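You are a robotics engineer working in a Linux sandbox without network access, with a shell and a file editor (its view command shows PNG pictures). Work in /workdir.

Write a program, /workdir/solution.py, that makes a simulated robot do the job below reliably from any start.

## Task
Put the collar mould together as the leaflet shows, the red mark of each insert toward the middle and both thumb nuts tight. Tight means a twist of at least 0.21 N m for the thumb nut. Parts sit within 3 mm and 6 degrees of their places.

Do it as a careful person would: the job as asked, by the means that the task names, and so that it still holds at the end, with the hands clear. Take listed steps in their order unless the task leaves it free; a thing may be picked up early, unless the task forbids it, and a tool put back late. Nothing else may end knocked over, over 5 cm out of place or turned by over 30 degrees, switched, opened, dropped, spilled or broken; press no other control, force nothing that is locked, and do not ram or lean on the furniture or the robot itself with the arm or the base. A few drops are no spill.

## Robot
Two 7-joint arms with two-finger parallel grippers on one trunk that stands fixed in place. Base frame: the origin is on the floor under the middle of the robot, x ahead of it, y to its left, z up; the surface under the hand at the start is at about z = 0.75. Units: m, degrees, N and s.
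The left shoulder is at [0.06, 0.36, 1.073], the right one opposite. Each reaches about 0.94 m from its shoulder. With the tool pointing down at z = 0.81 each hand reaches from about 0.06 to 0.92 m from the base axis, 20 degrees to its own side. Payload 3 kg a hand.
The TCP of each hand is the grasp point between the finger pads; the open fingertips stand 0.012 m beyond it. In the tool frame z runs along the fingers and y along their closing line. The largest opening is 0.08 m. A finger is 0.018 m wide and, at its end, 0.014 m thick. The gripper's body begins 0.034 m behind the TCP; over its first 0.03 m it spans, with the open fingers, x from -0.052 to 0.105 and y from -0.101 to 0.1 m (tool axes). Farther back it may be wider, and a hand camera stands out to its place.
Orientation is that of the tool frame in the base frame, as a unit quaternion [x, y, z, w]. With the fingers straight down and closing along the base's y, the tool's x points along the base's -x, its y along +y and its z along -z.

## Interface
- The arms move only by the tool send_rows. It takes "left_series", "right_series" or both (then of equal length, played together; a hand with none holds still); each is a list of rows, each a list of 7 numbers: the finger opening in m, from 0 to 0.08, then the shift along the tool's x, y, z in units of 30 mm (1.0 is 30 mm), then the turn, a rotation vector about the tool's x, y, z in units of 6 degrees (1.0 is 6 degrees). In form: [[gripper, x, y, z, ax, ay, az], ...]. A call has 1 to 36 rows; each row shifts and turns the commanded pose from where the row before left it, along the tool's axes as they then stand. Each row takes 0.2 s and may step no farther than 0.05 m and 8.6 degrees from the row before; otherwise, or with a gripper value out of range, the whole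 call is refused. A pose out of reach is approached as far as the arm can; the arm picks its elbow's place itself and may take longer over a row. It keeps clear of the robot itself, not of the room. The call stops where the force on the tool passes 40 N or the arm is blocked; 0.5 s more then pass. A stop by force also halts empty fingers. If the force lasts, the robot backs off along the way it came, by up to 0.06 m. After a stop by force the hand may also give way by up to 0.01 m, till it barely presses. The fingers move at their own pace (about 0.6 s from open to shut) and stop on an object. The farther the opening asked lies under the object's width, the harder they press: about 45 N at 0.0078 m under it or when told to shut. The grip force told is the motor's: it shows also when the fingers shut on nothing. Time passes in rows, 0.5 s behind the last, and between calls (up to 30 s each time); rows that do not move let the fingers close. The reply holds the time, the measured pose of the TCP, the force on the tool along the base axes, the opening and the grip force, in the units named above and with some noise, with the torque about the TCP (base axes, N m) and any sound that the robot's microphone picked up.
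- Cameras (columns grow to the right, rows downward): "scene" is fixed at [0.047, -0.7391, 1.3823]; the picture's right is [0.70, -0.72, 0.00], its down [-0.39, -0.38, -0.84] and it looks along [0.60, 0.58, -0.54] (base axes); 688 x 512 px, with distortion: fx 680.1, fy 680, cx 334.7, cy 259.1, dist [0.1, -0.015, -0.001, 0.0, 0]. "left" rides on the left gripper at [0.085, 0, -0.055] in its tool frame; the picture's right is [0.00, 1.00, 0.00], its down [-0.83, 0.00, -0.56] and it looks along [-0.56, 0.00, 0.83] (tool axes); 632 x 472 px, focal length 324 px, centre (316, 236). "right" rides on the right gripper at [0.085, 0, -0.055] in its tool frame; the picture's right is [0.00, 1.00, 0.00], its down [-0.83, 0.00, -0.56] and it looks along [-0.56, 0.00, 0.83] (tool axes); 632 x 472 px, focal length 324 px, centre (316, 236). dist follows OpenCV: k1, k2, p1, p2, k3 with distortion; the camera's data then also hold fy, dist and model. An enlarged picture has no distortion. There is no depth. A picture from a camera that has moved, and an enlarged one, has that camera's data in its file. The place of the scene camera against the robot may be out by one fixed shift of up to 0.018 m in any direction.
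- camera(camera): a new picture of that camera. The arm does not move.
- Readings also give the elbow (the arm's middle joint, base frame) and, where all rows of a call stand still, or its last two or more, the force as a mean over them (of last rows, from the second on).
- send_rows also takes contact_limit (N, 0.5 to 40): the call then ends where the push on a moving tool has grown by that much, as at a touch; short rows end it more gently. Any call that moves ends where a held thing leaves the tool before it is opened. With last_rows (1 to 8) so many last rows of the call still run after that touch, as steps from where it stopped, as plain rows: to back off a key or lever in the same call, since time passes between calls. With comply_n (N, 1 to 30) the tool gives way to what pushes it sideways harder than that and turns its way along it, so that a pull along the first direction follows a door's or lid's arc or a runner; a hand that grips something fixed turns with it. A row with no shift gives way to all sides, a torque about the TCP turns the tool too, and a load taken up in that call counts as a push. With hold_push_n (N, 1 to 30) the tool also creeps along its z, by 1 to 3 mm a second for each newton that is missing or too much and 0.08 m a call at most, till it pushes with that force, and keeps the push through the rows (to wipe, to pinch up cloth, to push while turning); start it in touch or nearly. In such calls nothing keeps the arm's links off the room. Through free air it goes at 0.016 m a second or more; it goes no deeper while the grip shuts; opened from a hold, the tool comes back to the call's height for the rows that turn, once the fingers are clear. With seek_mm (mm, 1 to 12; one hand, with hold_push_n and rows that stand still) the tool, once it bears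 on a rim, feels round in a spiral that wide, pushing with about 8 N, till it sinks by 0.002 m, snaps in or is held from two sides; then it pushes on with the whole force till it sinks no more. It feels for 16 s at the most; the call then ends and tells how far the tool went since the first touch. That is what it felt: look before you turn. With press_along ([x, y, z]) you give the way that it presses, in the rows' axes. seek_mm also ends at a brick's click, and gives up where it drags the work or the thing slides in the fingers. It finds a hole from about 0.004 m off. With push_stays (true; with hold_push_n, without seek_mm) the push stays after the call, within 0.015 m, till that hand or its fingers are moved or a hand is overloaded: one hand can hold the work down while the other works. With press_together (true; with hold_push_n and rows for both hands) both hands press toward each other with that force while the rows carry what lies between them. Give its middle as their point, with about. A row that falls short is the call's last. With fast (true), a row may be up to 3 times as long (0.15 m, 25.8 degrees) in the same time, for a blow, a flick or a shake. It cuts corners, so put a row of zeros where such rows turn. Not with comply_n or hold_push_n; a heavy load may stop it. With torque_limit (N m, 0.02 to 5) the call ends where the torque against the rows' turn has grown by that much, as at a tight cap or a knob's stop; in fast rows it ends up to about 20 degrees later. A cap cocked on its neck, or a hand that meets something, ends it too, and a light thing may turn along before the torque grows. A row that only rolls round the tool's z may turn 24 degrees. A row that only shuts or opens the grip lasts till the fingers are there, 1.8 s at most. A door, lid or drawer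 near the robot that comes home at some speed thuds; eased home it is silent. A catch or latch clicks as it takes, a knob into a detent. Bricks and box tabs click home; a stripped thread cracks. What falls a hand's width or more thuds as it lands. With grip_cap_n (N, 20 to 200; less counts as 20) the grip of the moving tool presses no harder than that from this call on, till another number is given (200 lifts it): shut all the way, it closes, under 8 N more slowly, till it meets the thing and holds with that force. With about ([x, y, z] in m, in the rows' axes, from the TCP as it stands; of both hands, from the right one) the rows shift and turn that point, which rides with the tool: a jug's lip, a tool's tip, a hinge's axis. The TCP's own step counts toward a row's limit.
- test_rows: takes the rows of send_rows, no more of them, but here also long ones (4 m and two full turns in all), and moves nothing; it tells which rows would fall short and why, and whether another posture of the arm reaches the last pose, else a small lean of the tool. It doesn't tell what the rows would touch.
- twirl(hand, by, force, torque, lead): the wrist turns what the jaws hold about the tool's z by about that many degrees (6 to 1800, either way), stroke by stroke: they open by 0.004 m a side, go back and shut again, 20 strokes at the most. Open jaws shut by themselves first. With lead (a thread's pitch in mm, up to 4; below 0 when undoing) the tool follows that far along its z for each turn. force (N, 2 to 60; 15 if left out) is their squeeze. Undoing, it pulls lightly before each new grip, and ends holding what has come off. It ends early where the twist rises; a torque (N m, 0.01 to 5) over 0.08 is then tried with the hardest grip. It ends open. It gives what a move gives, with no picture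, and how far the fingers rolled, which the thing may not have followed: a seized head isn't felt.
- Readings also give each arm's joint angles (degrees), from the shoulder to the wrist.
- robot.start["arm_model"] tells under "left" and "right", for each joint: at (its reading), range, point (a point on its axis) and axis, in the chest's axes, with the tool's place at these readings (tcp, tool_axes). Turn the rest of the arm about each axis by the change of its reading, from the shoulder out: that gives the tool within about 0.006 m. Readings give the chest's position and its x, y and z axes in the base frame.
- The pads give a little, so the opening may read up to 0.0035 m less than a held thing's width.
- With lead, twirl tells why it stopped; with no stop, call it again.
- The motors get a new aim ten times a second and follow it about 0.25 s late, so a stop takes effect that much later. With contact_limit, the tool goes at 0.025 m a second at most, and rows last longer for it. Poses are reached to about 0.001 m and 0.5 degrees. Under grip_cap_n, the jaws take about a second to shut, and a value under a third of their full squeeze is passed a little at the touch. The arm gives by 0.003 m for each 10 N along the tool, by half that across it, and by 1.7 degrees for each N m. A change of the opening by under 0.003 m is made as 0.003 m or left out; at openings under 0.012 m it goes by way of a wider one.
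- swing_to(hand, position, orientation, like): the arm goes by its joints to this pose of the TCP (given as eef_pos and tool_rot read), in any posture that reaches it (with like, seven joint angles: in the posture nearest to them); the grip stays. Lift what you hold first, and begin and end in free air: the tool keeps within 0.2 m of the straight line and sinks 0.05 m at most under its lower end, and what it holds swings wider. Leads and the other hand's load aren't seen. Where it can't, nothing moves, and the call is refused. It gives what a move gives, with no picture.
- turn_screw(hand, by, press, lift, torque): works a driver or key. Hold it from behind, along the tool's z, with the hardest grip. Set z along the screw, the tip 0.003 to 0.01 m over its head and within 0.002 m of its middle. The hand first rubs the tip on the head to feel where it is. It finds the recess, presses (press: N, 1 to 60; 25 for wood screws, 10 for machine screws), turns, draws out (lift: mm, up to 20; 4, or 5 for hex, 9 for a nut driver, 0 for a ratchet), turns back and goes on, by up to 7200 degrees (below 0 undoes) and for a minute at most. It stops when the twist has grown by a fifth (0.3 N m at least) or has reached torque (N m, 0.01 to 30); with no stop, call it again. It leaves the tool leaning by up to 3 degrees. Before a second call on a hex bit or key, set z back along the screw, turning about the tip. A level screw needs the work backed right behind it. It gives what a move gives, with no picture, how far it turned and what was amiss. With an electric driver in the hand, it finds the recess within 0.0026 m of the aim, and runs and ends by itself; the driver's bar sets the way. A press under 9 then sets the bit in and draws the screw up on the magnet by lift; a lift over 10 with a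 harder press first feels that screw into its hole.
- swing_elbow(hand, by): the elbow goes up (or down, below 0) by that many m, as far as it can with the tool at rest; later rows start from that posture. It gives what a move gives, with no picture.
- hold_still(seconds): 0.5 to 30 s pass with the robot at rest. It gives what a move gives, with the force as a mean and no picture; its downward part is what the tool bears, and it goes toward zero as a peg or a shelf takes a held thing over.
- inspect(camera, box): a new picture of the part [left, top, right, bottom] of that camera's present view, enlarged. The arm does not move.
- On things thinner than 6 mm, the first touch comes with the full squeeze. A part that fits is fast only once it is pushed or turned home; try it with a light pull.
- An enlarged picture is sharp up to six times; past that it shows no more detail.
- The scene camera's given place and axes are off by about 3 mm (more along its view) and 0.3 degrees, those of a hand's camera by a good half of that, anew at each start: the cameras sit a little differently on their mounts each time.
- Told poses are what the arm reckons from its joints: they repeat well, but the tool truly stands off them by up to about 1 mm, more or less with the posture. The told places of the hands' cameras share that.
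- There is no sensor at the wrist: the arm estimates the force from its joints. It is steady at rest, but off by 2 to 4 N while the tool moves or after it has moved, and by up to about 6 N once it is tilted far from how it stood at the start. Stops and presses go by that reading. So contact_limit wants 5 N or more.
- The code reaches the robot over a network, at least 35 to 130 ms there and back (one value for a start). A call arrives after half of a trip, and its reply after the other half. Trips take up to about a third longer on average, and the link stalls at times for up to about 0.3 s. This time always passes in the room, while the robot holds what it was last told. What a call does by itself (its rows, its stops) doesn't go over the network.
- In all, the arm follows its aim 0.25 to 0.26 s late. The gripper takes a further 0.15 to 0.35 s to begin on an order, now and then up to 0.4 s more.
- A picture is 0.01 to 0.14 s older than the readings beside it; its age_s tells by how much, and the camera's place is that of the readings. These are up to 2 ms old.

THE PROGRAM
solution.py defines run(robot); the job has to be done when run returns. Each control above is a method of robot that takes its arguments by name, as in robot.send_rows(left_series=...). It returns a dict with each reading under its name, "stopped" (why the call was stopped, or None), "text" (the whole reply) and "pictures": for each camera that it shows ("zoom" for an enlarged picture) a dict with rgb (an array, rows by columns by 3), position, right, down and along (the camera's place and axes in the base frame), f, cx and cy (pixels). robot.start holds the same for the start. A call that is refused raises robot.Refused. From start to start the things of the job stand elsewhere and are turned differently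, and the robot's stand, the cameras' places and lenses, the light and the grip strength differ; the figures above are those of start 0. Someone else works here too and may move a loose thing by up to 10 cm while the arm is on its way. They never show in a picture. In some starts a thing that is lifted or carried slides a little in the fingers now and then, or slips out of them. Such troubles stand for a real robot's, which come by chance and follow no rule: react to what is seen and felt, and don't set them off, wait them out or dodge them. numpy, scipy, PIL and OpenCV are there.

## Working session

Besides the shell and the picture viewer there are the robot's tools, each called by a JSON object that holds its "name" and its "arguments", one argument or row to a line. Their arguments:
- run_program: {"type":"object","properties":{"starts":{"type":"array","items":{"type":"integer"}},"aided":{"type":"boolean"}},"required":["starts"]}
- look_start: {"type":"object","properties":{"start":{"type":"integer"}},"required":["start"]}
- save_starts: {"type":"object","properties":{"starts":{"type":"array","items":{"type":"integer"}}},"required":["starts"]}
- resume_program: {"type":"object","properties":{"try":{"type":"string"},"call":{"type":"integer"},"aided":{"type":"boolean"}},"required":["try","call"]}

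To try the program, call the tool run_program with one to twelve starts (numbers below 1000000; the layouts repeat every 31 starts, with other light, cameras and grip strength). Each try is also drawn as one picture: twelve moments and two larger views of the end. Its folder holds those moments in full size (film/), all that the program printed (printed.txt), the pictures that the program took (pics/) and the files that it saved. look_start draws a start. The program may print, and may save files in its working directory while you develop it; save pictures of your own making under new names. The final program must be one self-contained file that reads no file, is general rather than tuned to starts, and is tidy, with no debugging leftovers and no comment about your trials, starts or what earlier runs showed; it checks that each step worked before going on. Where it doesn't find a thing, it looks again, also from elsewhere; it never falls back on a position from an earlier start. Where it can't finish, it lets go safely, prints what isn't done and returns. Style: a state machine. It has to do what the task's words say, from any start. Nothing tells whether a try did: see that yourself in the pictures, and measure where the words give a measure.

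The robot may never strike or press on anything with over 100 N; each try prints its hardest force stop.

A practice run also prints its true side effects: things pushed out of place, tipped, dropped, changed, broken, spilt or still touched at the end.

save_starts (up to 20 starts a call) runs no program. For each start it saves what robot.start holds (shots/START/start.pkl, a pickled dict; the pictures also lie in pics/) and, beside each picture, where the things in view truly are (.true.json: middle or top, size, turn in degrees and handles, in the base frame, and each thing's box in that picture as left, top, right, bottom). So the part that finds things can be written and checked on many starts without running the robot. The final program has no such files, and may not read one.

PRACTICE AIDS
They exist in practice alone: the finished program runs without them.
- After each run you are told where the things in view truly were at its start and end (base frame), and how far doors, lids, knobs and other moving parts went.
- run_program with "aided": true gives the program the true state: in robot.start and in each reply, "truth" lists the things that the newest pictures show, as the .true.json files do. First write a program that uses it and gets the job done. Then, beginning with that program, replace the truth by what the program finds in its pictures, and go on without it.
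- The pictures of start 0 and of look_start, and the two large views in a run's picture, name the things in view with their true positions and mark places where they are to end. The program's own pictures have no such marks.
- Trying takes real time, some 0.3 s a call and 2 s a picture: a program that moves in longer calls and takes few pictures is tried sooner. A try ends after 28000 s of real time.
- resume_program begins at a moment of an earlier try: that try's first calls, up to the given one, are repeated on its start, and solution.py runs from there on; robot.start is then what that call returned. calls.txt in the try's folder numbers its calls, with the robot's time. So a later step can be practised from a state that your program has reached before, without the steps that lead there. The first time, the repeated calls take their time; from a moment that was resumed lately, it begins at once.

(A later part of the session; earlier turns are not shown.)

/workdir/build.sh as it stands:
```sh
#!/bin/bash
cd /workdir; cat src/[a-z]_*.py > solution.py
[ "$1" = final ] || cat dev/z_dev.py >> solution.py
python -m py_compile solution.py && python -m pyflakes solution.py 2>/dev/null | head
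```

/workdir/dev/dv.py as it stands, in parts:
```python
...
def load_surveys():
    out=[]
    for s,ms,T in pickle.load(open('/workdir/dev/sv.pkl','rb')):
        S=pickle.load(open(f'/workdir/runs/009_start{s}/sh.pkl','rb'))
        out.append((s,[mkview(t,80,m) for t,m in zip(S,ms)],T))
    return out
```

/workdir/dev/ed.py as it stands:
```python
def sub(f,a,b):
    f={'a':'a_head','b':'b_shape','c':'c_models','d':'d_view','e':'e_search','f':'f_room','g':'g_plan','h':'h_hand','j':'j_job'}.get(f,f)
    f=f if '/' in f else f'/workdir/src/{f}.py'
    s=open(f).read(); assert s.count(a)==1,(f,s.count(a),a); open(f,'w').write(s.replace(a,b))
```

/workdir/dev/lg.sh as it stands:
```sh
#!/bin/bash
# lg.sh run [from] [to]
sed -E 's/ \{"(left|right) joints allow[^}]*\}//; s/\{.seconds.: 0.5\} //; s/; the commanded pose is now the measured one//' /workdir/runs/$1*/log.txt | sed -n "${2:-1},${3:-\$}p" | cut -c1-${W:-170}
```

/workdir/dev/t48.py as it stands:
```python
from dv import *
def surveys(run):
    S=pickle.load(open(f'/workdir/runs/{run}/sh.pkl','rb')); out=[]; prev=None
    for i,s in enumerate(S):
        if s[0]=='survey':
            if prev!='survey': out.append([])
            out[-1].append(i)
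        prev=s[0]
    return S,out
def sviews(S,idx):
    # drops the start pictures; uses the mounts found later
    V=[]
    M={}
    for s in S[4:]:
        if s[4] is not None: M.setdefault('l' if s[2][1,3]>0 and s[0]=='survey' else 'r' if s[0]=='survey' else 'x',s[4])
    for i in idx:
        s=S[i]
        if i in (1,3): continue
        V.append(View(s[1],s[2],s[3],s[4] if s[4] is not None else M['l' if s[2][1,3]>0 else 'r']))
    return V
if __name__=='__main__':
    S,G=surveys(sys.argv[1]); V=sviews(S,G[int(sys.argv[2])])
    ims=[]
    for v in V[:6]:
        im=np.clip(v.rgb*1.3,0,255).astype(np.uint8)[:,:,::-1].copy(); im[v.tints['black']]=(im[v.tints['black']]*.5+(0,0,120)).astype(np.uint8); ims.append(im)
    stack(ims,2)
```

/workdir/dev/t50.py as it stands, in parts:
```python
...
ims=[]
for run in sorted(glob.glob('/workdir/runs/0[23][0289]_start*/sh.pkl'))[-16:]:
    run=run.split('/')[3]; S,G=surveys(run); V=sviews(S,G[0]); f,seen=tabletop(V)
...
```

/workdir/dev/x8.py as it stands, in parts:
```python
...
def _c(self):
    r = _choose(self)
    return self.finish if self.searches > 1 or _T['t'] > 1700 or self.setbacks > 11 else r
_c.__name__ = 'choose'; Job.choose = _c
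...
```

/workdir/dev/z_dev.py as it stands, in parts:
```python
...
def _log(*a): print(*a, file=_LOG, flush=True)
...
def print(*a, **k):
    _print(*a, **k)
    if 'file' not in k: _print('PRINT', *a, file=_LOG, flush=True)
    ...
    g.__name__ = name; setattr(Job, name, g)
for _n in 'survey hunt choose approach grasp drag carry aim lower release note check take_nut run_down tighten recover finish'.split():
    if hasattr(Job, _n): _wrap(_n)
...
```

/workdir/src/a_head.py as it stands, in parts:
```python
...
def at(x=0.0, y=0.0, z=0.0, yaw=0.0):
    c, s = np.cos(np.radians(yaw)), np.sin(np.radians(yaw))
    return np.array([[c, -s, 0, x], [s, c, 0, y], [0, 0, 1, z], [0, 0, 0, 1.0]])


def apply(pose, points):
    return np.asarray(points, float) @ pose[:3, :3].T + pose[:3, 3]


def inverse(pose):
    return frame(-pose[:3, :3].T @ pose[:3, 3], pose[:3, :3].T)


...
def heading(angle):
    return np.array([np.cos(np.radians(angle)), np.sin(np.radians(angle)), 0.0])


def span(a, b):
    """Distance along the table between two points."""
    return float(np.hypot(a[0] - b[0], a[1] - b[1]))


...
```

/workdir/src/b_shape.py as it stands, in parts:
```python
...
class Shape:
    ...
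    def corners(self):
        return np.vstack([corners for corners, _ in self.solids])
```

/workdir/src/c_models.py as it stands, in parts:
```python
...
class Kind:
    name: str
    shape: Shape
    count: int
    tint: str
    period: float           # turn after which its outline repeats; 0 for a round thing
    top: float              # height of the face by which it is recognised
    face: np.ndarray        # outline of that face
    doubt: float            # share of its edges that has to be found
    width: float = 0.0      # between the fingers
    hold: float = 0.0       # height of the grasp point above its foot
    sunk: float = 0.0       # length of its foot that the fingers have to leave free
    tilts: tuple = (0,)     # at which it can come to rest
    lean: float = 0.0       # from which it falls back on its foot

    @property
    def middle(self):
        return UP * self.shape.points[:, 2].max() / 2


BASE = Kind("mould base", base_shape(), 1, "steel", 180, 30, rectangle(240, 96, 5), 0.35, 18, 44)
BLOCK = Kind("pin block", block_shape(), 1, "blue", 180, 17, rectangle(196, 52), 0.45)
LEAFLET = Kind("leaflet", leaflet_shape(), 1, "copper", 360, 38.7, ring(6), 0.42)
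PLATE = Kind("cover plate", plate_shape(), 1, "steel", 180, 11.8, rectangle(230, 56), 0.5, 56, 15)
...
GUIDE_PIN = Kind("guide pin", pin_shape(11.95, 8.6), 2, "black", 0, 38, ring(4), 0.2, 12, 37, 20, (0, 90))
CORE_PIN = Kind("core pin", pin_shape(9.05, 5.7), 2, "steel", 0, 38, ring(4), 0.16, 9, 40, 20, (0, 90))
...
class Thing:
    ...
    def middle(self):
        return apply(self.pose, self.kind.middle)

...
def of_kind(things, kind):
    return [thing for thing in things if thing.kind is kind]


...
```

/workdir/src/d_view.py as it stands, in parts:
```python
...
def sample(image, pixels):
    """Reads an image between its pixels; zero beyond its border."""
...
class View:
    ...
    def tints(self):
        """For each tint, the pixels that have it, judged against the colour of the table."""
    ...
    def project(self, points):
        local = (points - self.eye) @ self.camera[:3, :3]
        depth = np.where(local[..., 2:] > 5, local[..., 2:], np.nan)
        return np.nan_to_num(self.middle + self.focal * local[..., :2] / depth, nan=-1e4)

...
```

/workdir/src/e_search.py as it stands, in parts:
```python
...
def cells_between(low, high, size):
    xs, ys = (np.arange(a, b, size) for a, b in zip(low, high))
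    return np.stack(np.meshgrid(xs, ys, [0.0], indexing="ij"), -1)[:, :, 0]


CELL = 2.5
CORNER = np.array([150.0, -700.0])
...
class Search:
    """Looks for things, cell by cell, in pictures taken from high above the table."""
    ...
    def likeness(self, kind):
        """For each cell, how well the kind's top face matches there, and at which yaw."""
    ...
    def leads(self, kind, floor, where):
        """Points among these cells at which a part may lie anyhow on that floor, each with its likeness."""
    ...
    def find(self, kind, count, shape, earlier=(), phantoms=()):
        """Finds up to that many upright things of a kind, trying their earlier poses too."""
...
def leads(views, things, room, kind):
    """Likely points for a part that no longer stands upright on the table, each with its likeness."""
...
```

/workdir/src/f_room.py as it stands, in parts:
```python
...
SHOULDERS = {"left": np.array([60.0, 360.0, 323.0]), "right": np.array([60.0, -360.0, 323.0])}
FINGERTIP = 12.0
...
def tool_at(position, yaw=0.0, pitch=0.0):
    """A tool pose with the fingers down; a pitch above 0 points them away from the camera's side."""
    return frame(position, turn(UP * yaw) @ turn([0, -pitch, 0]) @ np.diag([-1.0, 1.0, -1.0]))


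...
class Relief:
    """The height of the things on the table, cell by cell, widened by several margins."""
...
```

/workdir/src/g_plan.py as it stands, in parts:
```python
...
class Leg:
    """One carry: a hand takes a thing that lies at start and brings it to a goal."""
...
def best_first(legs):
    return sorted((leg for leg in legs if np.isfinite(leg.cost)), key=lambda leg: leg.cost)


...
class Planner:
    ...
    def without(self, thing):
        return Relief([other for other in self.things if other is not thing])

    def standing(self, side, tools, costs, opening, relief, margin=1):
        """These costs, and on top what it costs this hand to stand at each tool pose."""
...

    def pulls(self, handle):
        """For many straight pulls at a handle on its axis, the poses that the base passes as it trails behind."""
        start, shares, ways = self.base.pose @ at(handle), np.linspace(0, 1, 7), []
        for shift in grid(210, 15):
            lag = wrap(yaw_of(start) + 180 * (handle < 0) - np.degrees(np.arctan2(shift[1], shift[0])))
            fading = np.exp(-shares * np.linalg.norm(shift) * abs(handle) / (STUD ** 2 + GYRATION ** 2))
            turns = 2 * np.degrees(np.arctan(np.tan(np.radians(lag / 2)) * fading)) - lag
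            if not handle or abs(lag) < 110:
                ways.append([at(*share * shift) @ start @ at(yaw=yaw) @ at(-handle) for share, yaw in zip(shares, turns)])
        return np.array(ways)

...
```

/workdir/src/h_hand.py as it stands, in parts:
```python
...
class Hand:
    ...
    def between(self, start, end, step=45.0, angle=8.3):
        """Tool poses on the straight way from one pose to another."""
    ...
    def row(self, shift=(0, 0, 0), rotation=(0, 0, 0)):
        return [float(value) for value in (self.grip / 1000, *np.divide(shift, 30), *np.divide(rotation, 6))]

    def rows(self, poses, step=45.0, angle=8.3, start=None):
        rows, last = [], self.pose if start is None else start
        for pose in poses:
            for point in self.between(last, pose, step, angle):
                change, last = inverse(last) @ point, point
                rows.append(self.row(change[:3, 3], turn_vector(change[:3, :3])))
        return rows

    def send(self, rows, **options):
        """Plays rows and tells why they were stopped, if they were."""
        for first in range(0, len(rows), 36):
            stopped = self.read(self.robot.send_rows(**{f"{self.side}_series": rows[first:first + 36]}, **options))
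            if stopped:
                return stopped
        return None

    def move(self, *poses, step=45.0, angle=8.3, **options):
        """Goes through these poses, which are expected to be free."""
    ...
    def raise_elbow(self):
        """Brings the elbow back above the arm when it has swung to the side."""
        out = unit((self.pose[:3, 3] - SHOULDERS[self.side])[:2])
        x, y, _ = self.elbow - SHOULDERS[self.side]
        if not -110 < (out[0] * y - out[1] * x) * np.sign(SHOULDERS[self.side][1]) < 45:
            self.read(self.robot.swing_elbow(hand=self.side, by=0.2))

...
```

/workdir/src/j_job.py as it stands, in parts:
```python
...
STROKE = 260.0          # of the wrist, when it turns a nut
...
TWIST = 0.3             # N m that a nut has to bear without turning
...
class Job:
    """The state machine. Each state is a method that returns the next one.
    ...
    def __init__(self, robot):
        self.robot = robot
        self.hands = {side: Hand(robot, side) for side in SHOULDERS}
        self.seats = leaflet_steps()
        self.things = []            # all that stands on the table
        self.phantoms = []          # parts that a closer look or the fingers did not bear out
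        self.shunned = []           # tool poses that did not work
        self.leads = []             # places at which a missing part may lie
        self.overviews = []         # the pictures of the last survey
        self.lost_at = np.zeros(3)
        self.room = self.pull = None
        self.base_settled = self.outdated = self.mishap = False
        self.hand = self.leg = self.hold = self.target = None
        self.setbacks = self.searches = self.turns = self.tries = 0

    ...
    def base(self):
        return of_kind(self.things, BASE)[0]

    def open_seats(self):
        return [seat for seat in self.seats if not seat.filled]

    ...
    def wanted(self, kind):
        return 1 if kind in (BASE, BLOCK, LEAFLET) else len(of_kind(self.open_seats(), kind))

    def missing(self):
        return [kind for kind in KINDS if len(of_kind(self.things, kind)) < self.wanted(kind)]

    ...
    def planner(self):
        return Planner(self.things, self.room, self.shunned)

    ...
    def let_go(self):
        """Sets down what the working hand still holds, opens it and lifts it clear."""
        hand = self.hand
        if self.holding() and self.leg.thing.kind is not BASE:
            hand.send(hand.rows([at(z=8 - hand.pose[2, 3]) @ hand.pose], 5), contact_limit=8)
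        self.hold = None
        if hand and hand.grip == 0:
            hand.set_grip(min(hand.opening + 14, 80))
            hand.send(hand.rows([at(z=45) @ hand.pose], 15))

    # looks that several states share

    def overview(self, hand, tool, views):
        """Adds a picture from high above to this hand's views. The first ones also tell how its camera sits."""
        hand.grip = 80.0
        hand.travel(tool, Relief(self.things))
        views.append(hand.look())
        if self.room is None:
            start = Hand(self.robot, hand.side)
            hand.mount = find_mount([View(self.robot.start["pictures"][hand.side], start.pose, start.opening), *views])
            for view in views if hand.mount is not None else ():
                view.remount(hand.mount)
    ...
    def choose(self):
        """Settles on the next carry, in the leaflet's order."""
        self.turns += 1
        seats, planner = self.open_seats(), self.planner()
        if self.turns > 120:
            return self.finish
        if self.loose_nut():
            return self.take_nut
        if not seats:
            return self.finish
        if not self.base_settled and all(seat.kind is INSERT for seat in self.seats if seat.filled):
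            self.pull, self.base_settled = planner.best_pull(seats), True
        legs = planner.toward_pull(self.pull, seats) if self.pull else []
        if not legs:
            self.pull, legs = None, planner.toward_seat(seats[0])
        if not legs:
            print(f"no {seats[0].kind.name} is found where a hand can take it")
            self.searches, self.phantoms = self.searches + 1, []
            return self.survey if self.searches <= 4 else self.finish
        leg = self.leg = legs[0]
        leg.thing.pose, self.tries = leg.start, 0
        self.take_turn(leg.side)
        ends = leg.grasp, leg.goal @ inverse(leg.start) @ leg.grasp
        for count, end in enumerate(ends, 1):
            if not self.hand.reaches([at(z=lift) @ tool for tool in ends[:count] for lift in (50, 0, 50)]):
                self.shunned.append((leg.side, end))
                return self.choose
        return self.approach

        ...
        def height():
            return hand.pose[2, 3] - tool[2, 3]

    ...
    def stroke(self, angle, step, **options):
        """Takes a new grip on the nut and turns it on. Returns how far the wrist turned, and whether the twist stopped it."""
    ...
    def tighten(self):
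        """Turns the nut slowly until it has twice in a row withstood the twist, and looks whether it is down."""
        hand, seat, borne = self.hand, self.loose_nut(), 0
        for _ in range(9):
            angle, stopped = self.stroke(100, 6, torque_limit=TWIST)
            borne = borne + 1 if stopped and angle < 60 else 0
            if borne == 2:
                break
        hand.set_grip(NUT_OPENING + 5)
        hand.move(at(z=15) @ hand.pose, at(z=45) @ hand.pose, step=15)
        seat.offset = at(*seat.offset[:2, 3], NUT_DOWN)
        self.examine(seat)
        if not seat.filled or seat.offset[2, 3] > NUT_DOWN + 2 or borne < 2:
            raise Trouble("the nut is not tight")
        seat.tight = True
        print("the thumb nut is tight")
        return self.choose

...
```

```bash
cd /workdir && tail -32 runs/031_start0/log.txt | cut -c1-230; cat runs/031_start0/printed.txt | cut -c1-300
```

```text
  #11 14.6 r hold_0 {'seconds': 0.5} (579.9 -337.4 324.8 y0.2 t8.0) o79.9 g0 F[ 1 -2  0] T-0.28 el[ 141 -357  639]  
  things moul(619 -21 y9) pin (609 -287 y113) leaf(771 -106 y-91) cove(521 239 y82) cavi(707 148 y-10) cavi(630 193 y97) thum(494 -286 y-0) thum(604 -449 y-0) spru(618 -540 y-0) guid(653 -431 y-0) guid(731 -333 y-0) core(591 -246 
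HUNT t=15 call 12
  #13 22.1 r send_2  (599.0 -291.9 379.7 y0.2 t0.4) o79.9 g0 F[ 0 -1  0] T-0.26 el[ 125 -349  643]  
  #14 25.3 l send_13  (521.6 238.3 65.9 y-97.9 t0.1) o0.0 g23 F[ 1 -1  0] T-0.16 el[230 328 600]  
  #16 28.0 l send_9 {'contact_limit': 8} (521.3 239.3 24.7 y-97.3 t0.2) o0.0 g24 F[ 0 -1 -1] T0.00 el[261 322 578] stopped in row 9 (left hand): the force on the tool changed by as much as was asked; the commanded pose now lies on
  #17 29.3 l send_4 {'hold_push_n': 12} (521.4 239.2 24.7 y-97.4 t0.0) o0.0 g23 F[-4  1 12] T-0.01 el[261 322 578]  
  #18 31.0 l send_10 {'hold_push_n': 12} (535.4 237.0 24.9 y-97.4 t0.1) o0.0 g0 F[-1 -1  0] T0.02 el[267 322 573] stopped in row 6 (left hand): the force on the tool passed its limit at 40 N (the readings are from after the stop);
  #19 32.4 l send_4  (535.0 237.7 54.2 y-97.4 t0.0) o0.0 g0 F[2 0 0] T-0.10 el[245 327 590]  {'stops so far': '1, the hardest at 40 N'}
  #21 33.2 l send_1  (535.1 237.5 65.4 y-97.4 t0.0) o0.0 g0 F[-1 -1  0] T-0.23 el[237 329 595]  {'stops so far': '1, the hardest at 40 N'}
  #22 33.9 l send_1  (533.7 237.5 64.4 y-96.9 t0.0) o0.0 g0 F[ 0 -2  0] T-0.26 el[237 328 595]  {'stops so far': '1, the hardest at 40 N'}
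  #24 36.7 l send_9 {'contact_limit': 8} (532.8 238.2 24.8 y-96.9 t0.0) o0.0 g0 F[0 0 0] T-0.11 el[266 324 574] stopped in row 9 (left hand): the force on the tool changed by as much as was asked; the commanded pose now lies on th
  #25 38.0 l send_4 {'hold_push_n': 20} (533.1 238.2 24.8 y-96.9 t0.0) o0.7 g3 F[-5  4 19] T-0.08 el[266 324 574]  {'stops so far': '1, the hardest at 40 N'}
  #26 40.8 l send_11 {'hold_push_n': 20} (508.7 240.5 24.8 y-96.9 t0.6) o0.0 g0 F[ 7 -2 20] T-0.08 el[256 324 582]  {'stops so far': '1, the hardest at 40 N'}
  #27 42.1 l send_4  (503.3 241.5 45.0 y-96.9 t0.3) o0.0 g0 F[-2 -1  0] T-0.12 el[238 328 595]  {'stops so far': '1, the hardest at 40 N'}
  #29 43.0 l send_1  (503.1 241.7 65.2 y-96.9 t0.3) o0.0 g0 F[ 1 -2 -2] T-0.09 el[221 331 606]  {'stops so far': '1, the hardest at 40 N'}
  #30 43.7 l send_1  (507.5 241.1 65.4 y-97.3 t0.2) o0.0 g0 F[-1 -1 -1] T0.06 el[224 331 604]  {'stops so far': '1, the hardest at 40 N'}
  #32 46.4 l send_9 {'contact_limit': 8} (507.2 240.3 24.7 y-96.9 t0.2) o0.0 g0 F[0 0 2] T0.05 el[256 325 582] stopped in row 9 (left hand): the force on the tool changed by as much as was asked; the commanded pose now lies on the
  #33 47.7 l send_4 {'hold_push_n': 30} (508.1 240.4 24.9 y-96.9 t0.0) o0.7 g2 F[-8  1 31] T0.05 el[257 325 581]  {'stops so far': '1, the hardest at 40 N'}
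  #34 48.6 l send_10 {'hold_push_n': 30} (508.3 240.6 24.9 y-96.8 t0.2) o0.0 g0 F[-2 -2  0] T0.11 el[256 326 582] stopped in row 2 (left hand): the force on the tool passed its limit at 40 N (the readings are from after the stop);
  #35 50.0 l send_4  (508.0 240.6 53.7 y-96.9 t0.2) o0.0 g0 F[ 1 -1 -1] T0.01 el[234 331 598]  {'stops so far': '2, the hardest at 40 N'}
  #37 50.9 l send_1  (508.3 240.6 64.9 y-96.8 t0.2) o0.0 g0 F[ 0 -1 -1] T-0.13 el[225 332 604]  {'stops so far': '2, the hardest at 40 N'}
  #38 51.6 l send_1  (508.5 240.4 65.1 y-96.9 t0.2) o0.0 g0 F[ 0 -1 -1] T-0.15 el[225 332 604]  {'stops so far': '2, the hardest at 40 N'}
  #40 54.3 l send_9 {'contact_limit': 8} (508.7 241.3 24.6 y-97.2 t0.2) o0.0 g0 F[0 0 1] T-0.04 el[257 327 582] stopped in row 9 (left hand): the force on the tool changed by as much as was asked; the commanded pose now lies on th
  #41 55.6 l send_4 {'hold_push_n': 20} (508.9 241.3 24.6 y-97.2 t0.2) o0.4 g2 F[-4 -1 20] T-0.03 el[257 327 581]  {'stops so far': '2, the hardest at 40 N'}
  #42 58.4 l send_11 {'hold_push_n': 20} (483.8 243.5 24.6 y-97.3 t0.6) o0.0 g0 F[ 7 -2 18] T-0.07 el[247 327 589]  {'stops so far': '2, the hardest at 40 N'}
  #43 59.7 l send_4  (478.4 245.4 45.5 y-97.4 t0.4) o0.0 g0 F[-1  1 -2] T-0.09 el[227 332 602]  {'stops so far': '2, the hardest at 40 N'}
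FINISH t=60 call 44
  #45 60.9 l send_1  (478.6 245.4 45.5 y-97.4 t0.4) o14.1 g0 F[-1  1 -2] T-0.09 el[227 332 602]  {'stops so far': '2, the hardest at 40 N'}
  #46 62.3 l send_4  (478.6 245.3 90.3 y-97.3 t0.3) o14.1 g0 F[-1 -1 -1] T-0.09 el[185 336 624]  {'stops so far': '2, the hardest at 40 N'}
  #47 65.3 l send_12  (601.0 290.6 379.9 y0.2 t0.0) o14.1 g0 F[-1 -2 -1] T-0.12 el[128 350 642]  {'stops so far': '2, the hardest at 40 N'}
PRINT not done: placing a cavity insert, placing a cavity insert, placing a core pin, placing a core pin, placing a guide pin, placing a guide pin, placing a cover plate, placing a sprue bush, placing a thumb nut, placing a thumb 
12 [([522.0, 239.0, 6.0], -98.0, 0)] [([533.0, 238.0, 6.0], -97.0, 0)]
20 [([533.0, 238.0, 6.0], -97.0, 0)] [([507.0, 241.0, 6.0], -97.0, 0)]
30 [([507.0, 241.0, 6.0], -97.0, 0)] [([508.0, 241.0, 6.0], -97.0, 0)]
20 [([508.0, 241.0, 6.0], -97.0, 0)] [([480.0, 244.0, 6.0], -97.0, 0)]
not done: placing a cavity insert, placing a cavity insert, placing a core pin, placing a core pin, placing a guide pin, placing a guide pin, placing a cover plate, placing a sprue bush, placing a thumb nut, placing a thumb nut, tightening a thumb nut, tightening a thumb nut
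t=65
```

```bash
cd /workdir/dev && cat > e1.py <<'EOF'
from ed import sub
# table mask
sub('d','''"black": grey & (light < -0.75)}''','''"black": grey & (light < -0.75),
                "table": (light > -0.35) & (np.abs(red) < 0.15) & (np.abs(blue) < 0.2)}''')
sub('e','''        self.things = []

    def peaks(self, values, count, apart):
        """The highest cells of a map, with their values."""
        values = values.copy()
''','''        self.things = []
        self.bounds = np.array([cells[0, 0], cells[-1, -1]])

    def keep_to_table(self):
        """Narrows the search to the top of the table on which the things found so far stand."""
        layers = [sample(np.dstack([view.tints["table"] & free, free]).astype(np.float32), view.project(self.cells))
                  for view, free in zip(self.views, self.free)]
        plain, seen = np.moveaxis(sum(layers), 2, 0)
        taken = Relief(self.things).height(self.cells, 8) > 0
        top = cv2.erode(((plain > 0.75 * np.maximum(seen, 0.5)) | taken).astype(np.uint8), np.ones((9, 9)))
        patches = cv2.connectedComponents(top)[1]
        cells = self.cells[patches == patches[taken].max()]
        self.bounds = np.array([cells.min(0) - 12, cells.max(0) + 12])

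    def peaks(self, values, count, apart):
        """The highest cells of a map, with their values."""
        values = values * ((self.cells >= self.bounds[0]) & (self.cells <= self.bounds[1])).all(2)
''')
EOF
python e1.py && cat > t51.py <<'EOF'
from t48 import *
ims=[]
for run in sorted(glob.glob('/workdir/runs/0[23][0289]_start*/sh.pkl'))[-16:]:
    run=run.split('/')[3]; S,G=surveys(run); V=sviews(S,G[0])
    s=Search(V); s.find(BASE,1,BASE.shape); s.keep_to_table()
    T={tuple(t['centre']):t for i in G[0] for t in S[i][5]}.values()
    P=np.array([np.array(t['centre'][:2])*1000 for t in T if t['name']!='leaflet'])
    print(run,len(V),s.bounds[:,:2].round().ravel(),'margins',(P.min(0)-s.bounds[0,:2]).round(),(s.bounds[1,:2]-P.max(0)).round())
for n,vs,T in load_surveys():
    s=Search(vs); s.find(BASE,1,BASE.shape); s.keep_to_table()
    P=np.array([np.array(t['centre'][:2])*1000 for t in T if t['name']!='leaflet'])
    print(n,len(vs),s.bounds[:,:2].round().ravel(),'margins',(P.min(0)-s.bounds[0,:2]).round(),(s.bounds[1,:2]-P.max(0)).round())
EOF
python t51.py
```

```text
Traceback (most recent call last):
  File "/workdir/dev/t51.py", line 8, in <module>
    print(run,len(V),s.bounds[:,:2].round().ravel(),'margins',(P.min(0)-s.bounds[0,:2]).round(),(s.bounds[1,:2]-P.max(0)).round())
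                                                               ~~~~~^^^
ValueError: zero-size array to reduction operation minimum which has no identity
```

```bash
cd /workdir/dev && sed -i "s/for t in T if t\['name'\]!='leaflet'\])/for t in T if t['name']!='leaflet'] or [[600,0]])/" t51.py && python t51.py
```

```text
022_start0 6 [ 438. -712. 1010.  400.] margins [162. 712.] [410. 400.]
022_start14 6 [ 488. -712. 1007.  447.] margins [112. 712.] [407. 447.]
022_start7 6 [ 488. -712. 1010.  550.] margins [112. 712.] [410. 550.]
022_start8 6 [ 588. -712. 1110.  450.] margins [ 12. 712.] [510. 450.]
028_start1 6 [ 586. -712. 1110.  400.] margins [ 66. 321.] [196.  96.]
028_start10 6 [ 586. -712. 1110.  547.] margins [ 52. 359.] [160. 132.]
028_start7 6 [ 488. -712. 1012.  550.] margins [ 51. 384.] [221. 242.]
028_start8 6 [ 588. -712. 1110.  450.] margins [ 59. 383.] [284.  84.]
029_start0 6 [ 438. -712. 1010.  400.] margins [ 55. 172.] [280. 160.]
029_start15 6 [ 438. -712. 1110.  500.] margins [ 54. 452.] [376. 172.]
029_start2 6 [ 488. -712. 1012.  447.] margins [ 49. 282.] [167. 190.]
029_start20 6 [ 438. -712. 1110.  400.] margins [ 37. 246.] [378. 162.]
030_start11 6 [ 588. -712. 1110.  550.] margins [ 57. 297.] [242.  68.]
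030_start5 6 [ 440. -712.  964.  450.] margins [ 44. 261.] [162. 208.]
030_start6 6 [ 538. -712. 1110.  450.] margins [ 69. 301.] [312. 164.]
030_start9 6 [ 490. -712. 1017.  597.] margins [ 44. 489.] [240. 161.]
31 4 [ 440. -712.  967.  400.] margins [ 52. 172.] [237. 160.]
32 4 [ 588. -712. 1110.  400.] margins [ 63. 321.] [196.  96.]
33 4 [ 488. -712. 1097.  450.] margins [ 49. 282.] [252. 192.]
34 4 [ 490. -712. 1014.  400.] margins [ 46. 297.] [188. 106.]
35 4 [ 438. -712. 1054.  497.] margins [ 91. 347.] [336.  51.]
36 4 [ 438. -712.  964.  450.] margins [ 47. 261.] [162. 208.]
37 4 [ 536. -712. 1110.  450.] margins [ 72. 301.] [312. 164.]
38 4 [ 490. -712. 1012.  550.] margins [ 48. 384.] [221. 242.]
39 4 [ 588. -712. 1110.  450.] margins [ 59. 383.] [284.  84.]
40 4 [ 488. -712. 1110.  600.] margins [ 47. 489.] [332. 164.]
41 4 [ 590. -712. 1110.  550.] margins [ 46. 359.] [160. 134.]
42 4 [ 588. -712. 1110.  550.] margins [ 57. 298.] [242.  68.]
```

```bash
cd /workdir/dev && cat > e2.py <<'EOF'
from ed import sub
sub('e','''def leads(views, things, room, kind):
    """Likely points for a part that no longer stands upright on the table, each with its likeness."""
    cells = cells_between(room[0] - 90, room[1] + 90, 1.25)
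    heights = Relief(things).height(cells, 1)
    table, tops = Search(views, cells), Search(views, cells)
''','''def leads(search, things, kind):
    """Likely points for a part that no longer stands upright on the table, each with its likeness."""
    cells = cells_between(search.bounds[0, :2], np.minimum(search.bounds[1, :2], REACH), 1.25)
    heights = Relief(things).height(cells, 1)
    table, tops = Search(search.views, cells), Search(search.views, cells)
''')
sub('e','''CELLS = cells_between(CORNER, (1100, 700), CELL)
''','''CELLS = cells_between(CORNER, (1100, 700), CELL)
REACH = 950.0           # x beyond which no hand gets hold of anything
''')
sub('e','''(60, 16) if kind is PLATE else (25, 3)''','''(60, 16) if kind is PLATE else (29, 3)''')
sub('e','''        if share < 0.42 or not borne''','''        if share < {CORE_PIN: 0.42, GUIDE_PIN: 0.48, PLATE: 0.5}.get(kind, 0.58) or not borne''')
sub('c','''0.35, 18, 44)''','''0.35, 18, 46)''')
sub('j','''        self.overviews = []         # the pictures of the last survey
''','')
sub('j','''                search.find(kind, self.wanted(kind), shape, poses, self.phantoms)
''','''                search.find(kind, self.wanted(kind), shape, poses, self.phantoms)
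                if kind is BASE and search.things:
                    search.keep_to_table()
''')
sub('j','''        self.pull, self.base_settled, self.outdated, self.overviews = None, False, False, search.views
        due = [seat for seat in self.open_seats() if seat.kind is self.open_seats()[0].kind]
        self.leads = [(seat.kind, apply(self.base.pose @ seat.offset, seat.kind.middle), seat)
                      for seat in due if self.mishap or seat.kind in self.missing()]
        self.leads += [lead for kind in self.missing() if kind.hold for lead in self.leads_for(kind)]
        self.mishap = False
        return self.hunt

    def leads_for(self, kind):
        """Where to look for a missing part, the likeliest first: where it shows, where it fell, on the mould."""
        fall = np.array([*self.lost_at[:2], Relief(self.things).height(self.lost_at, 0).clip(0, 42) + 6])
        found = leads(self.overviews, self.things, self.room, kind) + [(0.25, fall)] * bool(self.lost_at.any())
        found += [(0.15, apply(self.base.pose, (x, y, 40))) for x in range(-100, 101, 40) for y in (-22, 22)]
        points = []
        for _, point in sorted(found, key=lambda lead: -lead[0] - 0.25 * np.exp(-span(lead[1], fall) / 100)):
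            points += [point] * all(span(point, other) > 15 for other in points)
        return [(kind, point, None) for point in points[:20 if self.searches else 8]]
''','''        due = [seat for seat in self.open_seats() if seat.kind is self.open_seats()[0].kind]
        self.leads = [(seat.kind, apply(self.base.pose @ seat.offset, seat.kind.middle), seat)
                      for seat in due if self.mishap or seat.kind in self.missing()]
        for kind in set(self.missing()) - {BLOCK, LEAFLET}:
            self.leads += self.leads_for(kind, search)[:None if of_kind(due, kind) else 4]
        self.pull, self.base_settled, self.outdated, self.mishap = None, False, False, False
        return self.hunt

    def leads_for(self, kind, search):
        """Where to look for a missing part, the likeliest first: where it shows, where it fell, around the mould."""
        fall = np.array([*self.lost_at[:2], Relief(self.things).height(self.lost_at, 0).clip(0, 42) + 6])
        found = leads(search, self.things, kind) + [(0.25, fall)] * bool(self.lost_at.any())
        found += [(0.15, apply(self.base.pose, (x, y, 25 if y else 40))) for x in range(-110, 111, 55) for y in (-55, 0, 55)]
        points = []
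        for _, point in sorted(found, key=lambda lead: -lead[0] - 0.25 * np.exp(-span(lead[1], fall) / 100)):
            points += [point] * all(span(point, other) > 10 for other in points)
        return [(kind, point, None) for point in points]
''')
sub('j','''        for kind in set(self.missing()) - {BLOCK, LEAFLET}:
''','''        for kind in (kind for kind in self.missing() if kind.hold):
''')
sub('h','''        self.move(*kept, corners[-1])
        if end[2, 3] < corners[-1][2, 3] - 2:
''','''        stations = [self.pose, *kept, corners[-1]]
        way = sum((self.between(a, b, 43, 8) for a, b in zip(stations, stations[1:])), [])
        for stretch in np.array_split(way, len(way) // 8 + 1):
            self.raise_elbow()
            self.move(*stretch)
        if end[2, 3] < corners[-1][2, 3] - 2:
''')
EOF
python e2.py; cd ..; grep -n "overviews" src/* dev/z_dev.py dev/x8.py; grep -n "did not get through\|^SURVEY" runs/030_start5/log.txt | head -12 | cut -c1-200
```

```text
dev/x8.py:40:    if _T.get('last') is not self.overviews:
dev/x8.py:41:        _T['last'] = self.overviews
dev/x8.py:43:            seen = {tuple(t['centre']): t for s in _SH[-len(self.overviews):] for t in s[5] if t['name'] == kind.name}
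1:SURVEY t=0 call None
175:SURVEY t=142 call 122
229:SURVEY t=224 call 171
447:SURVEY t=452 call 344
449:PRINT survey: the left hand did not get through: stopped in row 8 (left hand): the arm was blocked (forearm on something outside); the commanded pose is now the measured one
451:SURVEY t=455 call 345
453:PRINT survey: the left hand did not get through: stopped in row 3 (left hand): the arm was blocked; the commanded pose is now the measured one
455:SURVEY t=456 call 346
457:PRINT survey: the left hand did not get through: stopped in row 2 (left hand): the arm was blocked (forearm on something outside); the commanded pose is now the measured one
459:SURVEY t=457 call 347
461:PRINT survey: the left hand did not get through: stopped in row 2 (left hand): the arm was blocked (forearm on something outside); the commanded pose is now the measured one
463:SURVEY t=458 call 348
```

```bash
cd /workdir; W=200 dev/lg.sh 030_start5 425 456
```

```text
  #329 test {'every row is in reach': ''}
  #330 test {'every row is in reach': ''}
  leg cover plate left cost 0.1 grasp (521.2 240.3 15.0 y-105.1 t0.0) goal (590.0 -31.8 42.0 y100.9 t0.0) seat
APPROACH t=431 call 330
  #331 435.1 l send_13  (521.2 242.9 65.7 y-105.1 t0.3) o74.9 g0 F[0 1 0] T0.09 el[250 443 575]  
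  #332 436.3 l swing0 {'by': 0.2} (521.2 242.8 66.3 y-105.1 t0.1) o74.9 g0 F[ 0  1 -2] T0.07 el[242 393 592]  
  #333 437.4 l hold_0 (521.2 242.9 66.3 y-105.1 t0.1) o74.9 g0 F[ 0  1 -2] T0.06 el[242 393 592]  
    fit v[90, 91] n356 (520.6 240.5 -0.7 y74.9 t0.1) moved [ 0.1 -0.5 -0.7] share 0.99
GRASP t=437 call 335
  #336 438.8 l send_3  (520.5 240.5 29.0 y-105.1 t0.1) o74.9 g0 F[ 0  0 -1] T0.04 el[274 414 564]  
  #337 440.7 l send_3 {'contact_limit': 9} (519.8 239.6 14.2 y-105.1 t0.1) o74.9 g0 F[ 1  0 -1] T0.01 el[285 429 549]  
  #338 442.4 l send_1  (519.7 239.7 14.2 y-105.1 t0.1) o55.6 g36 F[ 1  0 -1] T0.00 el[285 429 549]  
CARRY t=442 call 338
  #339 443.6 l send_3  (519.1 240.3 66.9 y-105.1 t0.0) o55.6 g36 F[ 2  1 -4] T-0.04 el[250 449 573]  
  #340 446.7 l send_13  (527.5 -45.1 67.4 y-78.9 t0.1) o62.6 g0 F[-1  1 -1] T0.03 el[368 372 431]  
  #341 448.1 l send_1  (527.5 -45.1 67.4 y-78.9 t0.1) o0.0 g24 F[-1  1 -1] T0.04 el[368 372 431]  
DROP cover plate end tool in base [-1.2 63.9 67.4]
PRINT carry: slip
RECOVER t=448 call 341
  #342 449.6 l hold_0 {'seconds': 1} (527.5 -45.1 67.4 y-78.9 t0.1) o0.0 g24 F[-1  1 -1] T0.02 el[368 372 431]  
  #343 450.6 l send_1  (527.5 -45.1 67.4 y-78.9 t0.1) o14.0 g0 F[-1  1 -1] T0.03 el[368 372 431]  
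  #344 451.9 l send_4  (527.6 -44.6 111.8 y-78.9 t0.1) o14.0 g0 F[ 1  1 -2] T0.16 el[360 379 452]  
SURVEY t=452 call 344
  #345 454.9 l send_10  (572.9 164.6 281.8 y-29.2 t0.3) o14.0 g0 F[ 0  0 -2] T0.00 el[233 494 565] stopped in row 8 (left hand): the arm was blocked (forearm on something outside) {'the left forearm l
PRINT survey: the left hand did not get through: stopped in row 8 (left hand): the arm was blocked (forearm on something outside)
RECOVER t=455 call 345
SURVEY t=455 call 345
  #346 455.9 l send_4  (576.9 185.8 300.8 y-23.8 t0.6) o14.0 g0 F[ 1  0 -1] T0.02 el[218 500 572] stopped in row 3 (left hand): the arm was blocked {'the left forearm leant on something, up to 61 N': 
PRINT survey: the left hand did not get through: stopped in row 3 (left hand): the arm was blocked
RECOVER t=456 call 346
SURVEY t=456 call 346
  #347 456.8 l send_3  (576.9 189.1 305.7 y-22.8 t0.7) o14.0 g0 F[2 2 0] T0.19 el[214 499 575] stopped in row 2 (left hand): the arm was blocked (forearm on something outside) {'the left forearm leant
```

```bash
cd /workdir/dev && cat > e3.py <<'EOF'
from ed import sub
sub('g','''    width: float
    seat: Seat = None
''','''    width: float            # between the fingers; 0 if the thing is only drawn along under their tips
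    seat: Seat = None
''')
sub('g','''    def pulls(self, handle):''','''    def shoves(self, kind):
        """The ways to draw a part of this kind into the open under the shut fingertips, the best first."""
        legs = []
        for thing, angle, side in itertools.product(of_kind(self.things, kind), range(0, 360, 30), SHOULDERS):
            relief, shift = self.without(thing), 40 * heading(angle)
            points, end = apply(thing.pose, thing.shape.points), (thing.middle + shift)[:2]
            cost = sum((relief.height(points + share * shift, 8) > points[:, 2].min()).mean() for share in (0.3, 0.6, 1))
            cost = 10 * cost + span(end, np.clip(end, *self.room)) / 3
            top = [*thing.middle[:2], Relief([thing]).height(thing.middle, 1) + FINGERTIP]
            tools = np.array([tool_at(top, yaw) for yaw in range(0, 360, 20)])
            costs = sum(self.standing(side, at(*way, 3) @ tools, cost, 0, relief) for way in ((0, 0), shift[:2]))
            legs.append(Leg(costs.min(), side, thing, thing.pose, tools[costs.argmin()], at(*shift) @ thing.pose, 0))
        return best_first(legs)

    def pulls(self, handle):''')
sub('j','''            self.searches, self.phantoms = self.searches + 1, []
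            return self.survey if self.searches <= 4 else self.finish
''','''            self.searches, self.phantoms, legs = self.searches + 1, [], planner.shoves(seats[0].kind)
        if not legs or self.searches > 5:
            return self.survey if self.searches <= 5 else self.finish
''')
sub('j','''        self.hold = None
        return self.grasp

''','''        self.hold = None
        return self.grasp if leg.width else self.shove

    def shove(self):
        """Draws a part that the fingers cannot get around into the open, under their shut tips."""
        hand, leg = self.hand, self.leg
        hand.grip = 0.0
        hand.move(at(z=20) @ leg.grasp, step=10)
        if hand.send(hand.rows([at(z=-8) @ leg.grasp], 5), contact_limit=8):
            end = leg.goal @ inverse(leg.start) @ hand.pose
            hand.send([hand.row()] * 4 + hand.rows([end], 3), hold_push_n=16)
        hand.send(hand.rows([at(z=45) @ hand.pose], 10))
        self.lost_at = leg.goal[:3, 3]
        return self.survey

''')
sub('j','''        self.phantoms = []
        return self.choose

    # states that screw''','''        self.phantoms, self.searches = [], 0
        return self.choose

    # states that screw''')
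sub('j','''        for _ in range(9):
            angle, stopped = self.stroke(100, 6, torque_limit=TWIST)
            borne = borne + 1 if stopped and angle < 60 else 0
''','''        for _ in range(9):
            angle, stopped = self.stroke(100, 6, torque_limit=TWIST)
            borne += stopped and angle < 60
''')
sub('j','until it has twice in a row withstood','until it has twice withstood')
sub('/workdir/dev/x8.py','''    if _T.get('last') is not self.overviews:
        _T['last'] = self.overviews
''','''    if _T['state'] == 'survey':
''')
sub('/workdir/dev/x8.py','''_SH[-len(self.overviews):]''','''_SH[-6:]''')
sub('/workdir/dev/x8.py','''self.searches > 1 or''','''self.searches > 3 or''')
sub('/workdir/dev/z_dev.py','''approach grasp drag''','''approach shove grasp drag''')
EOF
python e3.py; cd ..; grep -n "torque_limit': 0.3}" runs/028_start*/log.txt | sed -E 's/; the commanded.*//' | awk '{print $1,$2,$3,$4,$5,$8,$9,$10,$11,$13,$14,$15,$16,$17,$18,$19,$20,$21,$22,$23,$24,$25,$26}' | cut -c6-170 | head -40
```

```text
028_start1/log.txt:504: #356 493.3 r send_18 (802.4 -104.6 71.4 y94.5 o30.4 g31 F[0 2 1] T-0.14 el[ 367 -269 387] {'hardest press of base,
028_start1/log.txt:506: #358 501.8 r send_18 (802.4 -105.2 70.6 y93.9 o30.1 g31 F[-1 0 1] T-0.10 el[ 367 -270 387] {'hardest press of base,
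028_start1/log.txt:508: #360 509.7 r send_18 (802.6 -105.4 72.0 y93.6 o30.1 g31 F[-2 -2 3] T-0.01 el[ 367 -270 387] {'hardest press of base,
028_start1/log.txt:510: #362 516.0 r send_18 (802.1 -105.0 70.6 y139.8 o29.8 g31 F[-1 0 2] T-0.24 el[ 371 -280 384] stopped in row 12
028_start1/log.txt:512: #364 520.2 r send_18 (802.0 -105.2 70.4 y-179.3 o30.1 g31 F[-2 -1 1] T-0.18 el[ 373 -288 381] stopped in row 5
028_start1/log.txt:583: #414 617.9 r send_18 (682.0 49.6 71.0 y108.6 o30.4 g31 F[-2 0 2] T0.04 el[ 303 -179 445] {'hardest press of base,
028_start1/log.txt:585: #416 625.1 r send_18 (682.0 49.7 70.6 y108.2 o30.4 g31 F[0 1 0] T-0.04 el[ 302 -177 445] {'hardest press of base,
028_start1/log.txt:587: #418 632.4 r send_18 (681.5 49.8 71.3 y108.2 o29.8 g31 F[0 4 0] T0.05 el[ 303 -180 446] {'hardest press of base,
028_start1/log.txt:589: #420 639.9 r send_18 (681.9 49.4 71.0 y108.6 o30.1 g30 F[ 0 -1 1] T-0.10 el[ 304 -181 446] {'hardest press of
028_start1/log.txt:591: #422 647.1 r send_18 (681.8 49.9 70.7 y108.4 o30.1 g31 F[3 2 0] T-0.05 el[ 304 -181 445] {'hardest press of base,
028_start1/log.txt:593: #424 654.8 r send_18 (681.9 49.7 70.3 y108.6 o30.4 g31 F[ 1 2 -1] T0.03 el[ 305 -183 446] {'hardest press of
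028_start1/log.txt:595: #426 659.3 r send_18 (681.9 49.1 71.4 y-165.7 o30.1 g31 F[0 0 1] T0.11 el[ 326 -214 444] stopped in row 5
028_start1/log.txt:597: #428 664.5 r send_18 (682.0 49.2 71.5 y168.4 o29.8 g31 F[-2 -1 1] T-0.17 el[ 322 -208 445] stopped in row 10
028_start10/log.txt:460: #317 439.2 r send_18 (676.9 -114.4 73.1 y96.6 o30.1 g41 F[0 3 1] T-0.10 el[ 308 -272 517]    
028_start10/log.txt:462: #319 447.7 r send_18 (676.9 -114.7 72.4 y96.5 o30.0 g42 F[-1 -1 3] T-0.14 el[ 307 -270 517]    
028_start10/log.txt:464: #321 455.1 r send_18 (676.9 -114.4 71.1 y96.9 o29.8 g42 F[0 5 0] T-0.10 el[ 309 -274 516]    
028_start10/log.txt:466: #323 462.1 r send_18 (677.2 -115.2 71.5 y141.3 o29.8 g42 F[-2 -1 2] T-0.30 el[ 318 -296 513] stopped in row 11
028_start10/log.txt:468: #325 466.6 r send_18 (676.8 -115.1 71.8 y-170.5 o29.8 g42 F[0 0 0] T-0.32 el[ 327 -323 508] stopped in row 4
028_start10/log.txt:541: #377 574.8 l send_18 (755.1 66.0 71.2 y-37.4 o30.1 g42 F[-2 1 0] T-0.05 el[351 262 433]     
028_start10/log.txt:543: #379 585.0 l send_18 (755.7 65.3 71.9 y-38.2 o29.7 g42 F[1 0 3] T0.07 el[353 265 433]     
028_start10/log.txt:545: #381 591.0 l send_18 (755.5 65.4 69.8 y13.8 o29.9 g42 F[ 0 -2 0] T0.03 el[345 245 435] stopped in row 10
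028_start10/log.txt:547: #383 598.2 l send_18 (755.7 65.3 70.0 y-37.7 o29.9 g42 F[ 1 -1 -1] T0.14 el[352 263 432]    
028_start10/log.txt:549: #385 603.6 l send_18 (755.7 65.5 69.6 y42.7 o30.0 g42 F[2 0 1] T-0.17 el[340 233 434] stopped in row 5 (left
028_start10/log.txt:551: #387 606.8 l send_18 (755.9 65.7 69.7 y48.2 o30.0 g42 F[0 1 1] T-0.02 el[339 231 433] stopped in row 4 (left
028_start8/log.txt:732: #548 890.2 r send_18 (662.8 -139.0 71.7 y95.4 o30.0 g25 F[ 1 -4 1] T-0.05 el[ 307 -302 528]   
028_start8/log.txt:734: #550 897.3 r send_18 (662.5 -138.5 71.4 y95.4 o30.0 g24 F[-3 -3 2] T-0.06 el[ 307 -302 528]    
028_start8/log.txt:736: #552 904.4 r send_18 (662.8 -138.7 72.1 y94.8 o30.0 g24 F[ 1 -3 2] T0.01 el[ 307 -302 529]   
028_start8/log.txt:738: #554 911.2 r send_18 (662.1 -137.2 71.5 y119.0 o30.0 g24 F[-2 -1 0] T-0.19 el[ 311 -313 526] stopped in row 15
028_start8/log.txt:740: #556 919.9 r send_18 (662.4 -137.9 70.9 y95.8 o30.4 g24 F[-1 -1 1] T0.16 el[ 309 -304 527]    
028_start8/log.txt:742: #558 924.3 r send_18 (662.4 -138.4 71.3 y-171.3 o30.4 g24 F[-1 -2 0] T-0.01 el[ 324 -350 516] stopped in row 4
028_start8/log.txt:744: #560 927.3 r send_18 (662.4 -138.4 71.3 y-173.0 o30.4 g24 F[0 0 1] T-0.29 el[ 323 -349 516] stopped in row 4
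028_start8/log.txt:814: #612 1028.0 l send_18 (729.6 46.6 71.1 y-39.9 o30.4 g24 F[-1 2 -1] T-0.04 el[339 249 452]     
028_start8/log.txt:816: #614 1035.1 l send_18 (729.8 46.5 70.9 y-40.1 o30.0 g24 F[ 0 0 -2] T-0.14 el[340 250 451]    
028_start8/log.txt:818: #616 1043.0 l send_18 (729.2 46.8 70.4 y-39.9 o30.4 g24 F[ 0 0 -1] T-0.04 el[340 251 452]    
028_start8/log.txt:820: #618 1050.2 l send_18 (729.6 46.7 72.1 y-24.8 o30.0 g24 F[ 1 2 -2] T-0.23 el[336 245 453] stopped in row 16
028_start8/log.txt:822: #620 1060.2 l send_18 (729.6 46.7 71.9 y-39.6 o30.4 g24 F[-1 0 1] T0.00 el[339 251 453]     
028_start8/log.txt:824: #622 1066.1 l send_18 (729.5 46.8 70.5 y39.3 o30.4 g24 F[-2 2 -1] T-0.04 el[325 220 452] stopped in row 5 (left
028_start8/log.txt:826: #624 1073.2 l send_18 (729.6 46.7 70.4 y-33.7 o30.4 g24 F[ 0 -1 -1] T-0.12 el[339 249 452] stopped in row 18
028_start8/log.txt:828: #626 1078.8 l send_18 (729.2 46.8 70.4 y27.8 o30.4 g24 F[0 0 0] T-0.01 el[328 225 453] stopped in row 7 (left
028_start8/log.txt:830: #628 1086.8 l send_18 (729.6 46.7 70.2 y-39.9 o30.4 g24 F[ 0 0 -1] T0.03 el[340 252 451]    
```

```bash
cd /workdir/dev && cat >> z_dev.py <<'EOF'
_stroke = Job.stroke
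def _st(self, angle, step, **options):
    r = _stroke(self, angle, step, **options)
    ts = [t for t in _T['truth'] if t['name'] == 'thumb nut']
    if ts:
        t = min(ts, key=lambda t: span(np.array(t['centre']) * 1000, self.hand.pose[:3, 3]))
        _log('    STROKE %d turned %.0f stop %d nut yaw %s z %s' % (angle, r[0], r[1], t['yaw'], t['centre'][2]))
    return r
Job.stroke = _st
EOF
cd .. && ./build.sh
```

```text
(no output)
```

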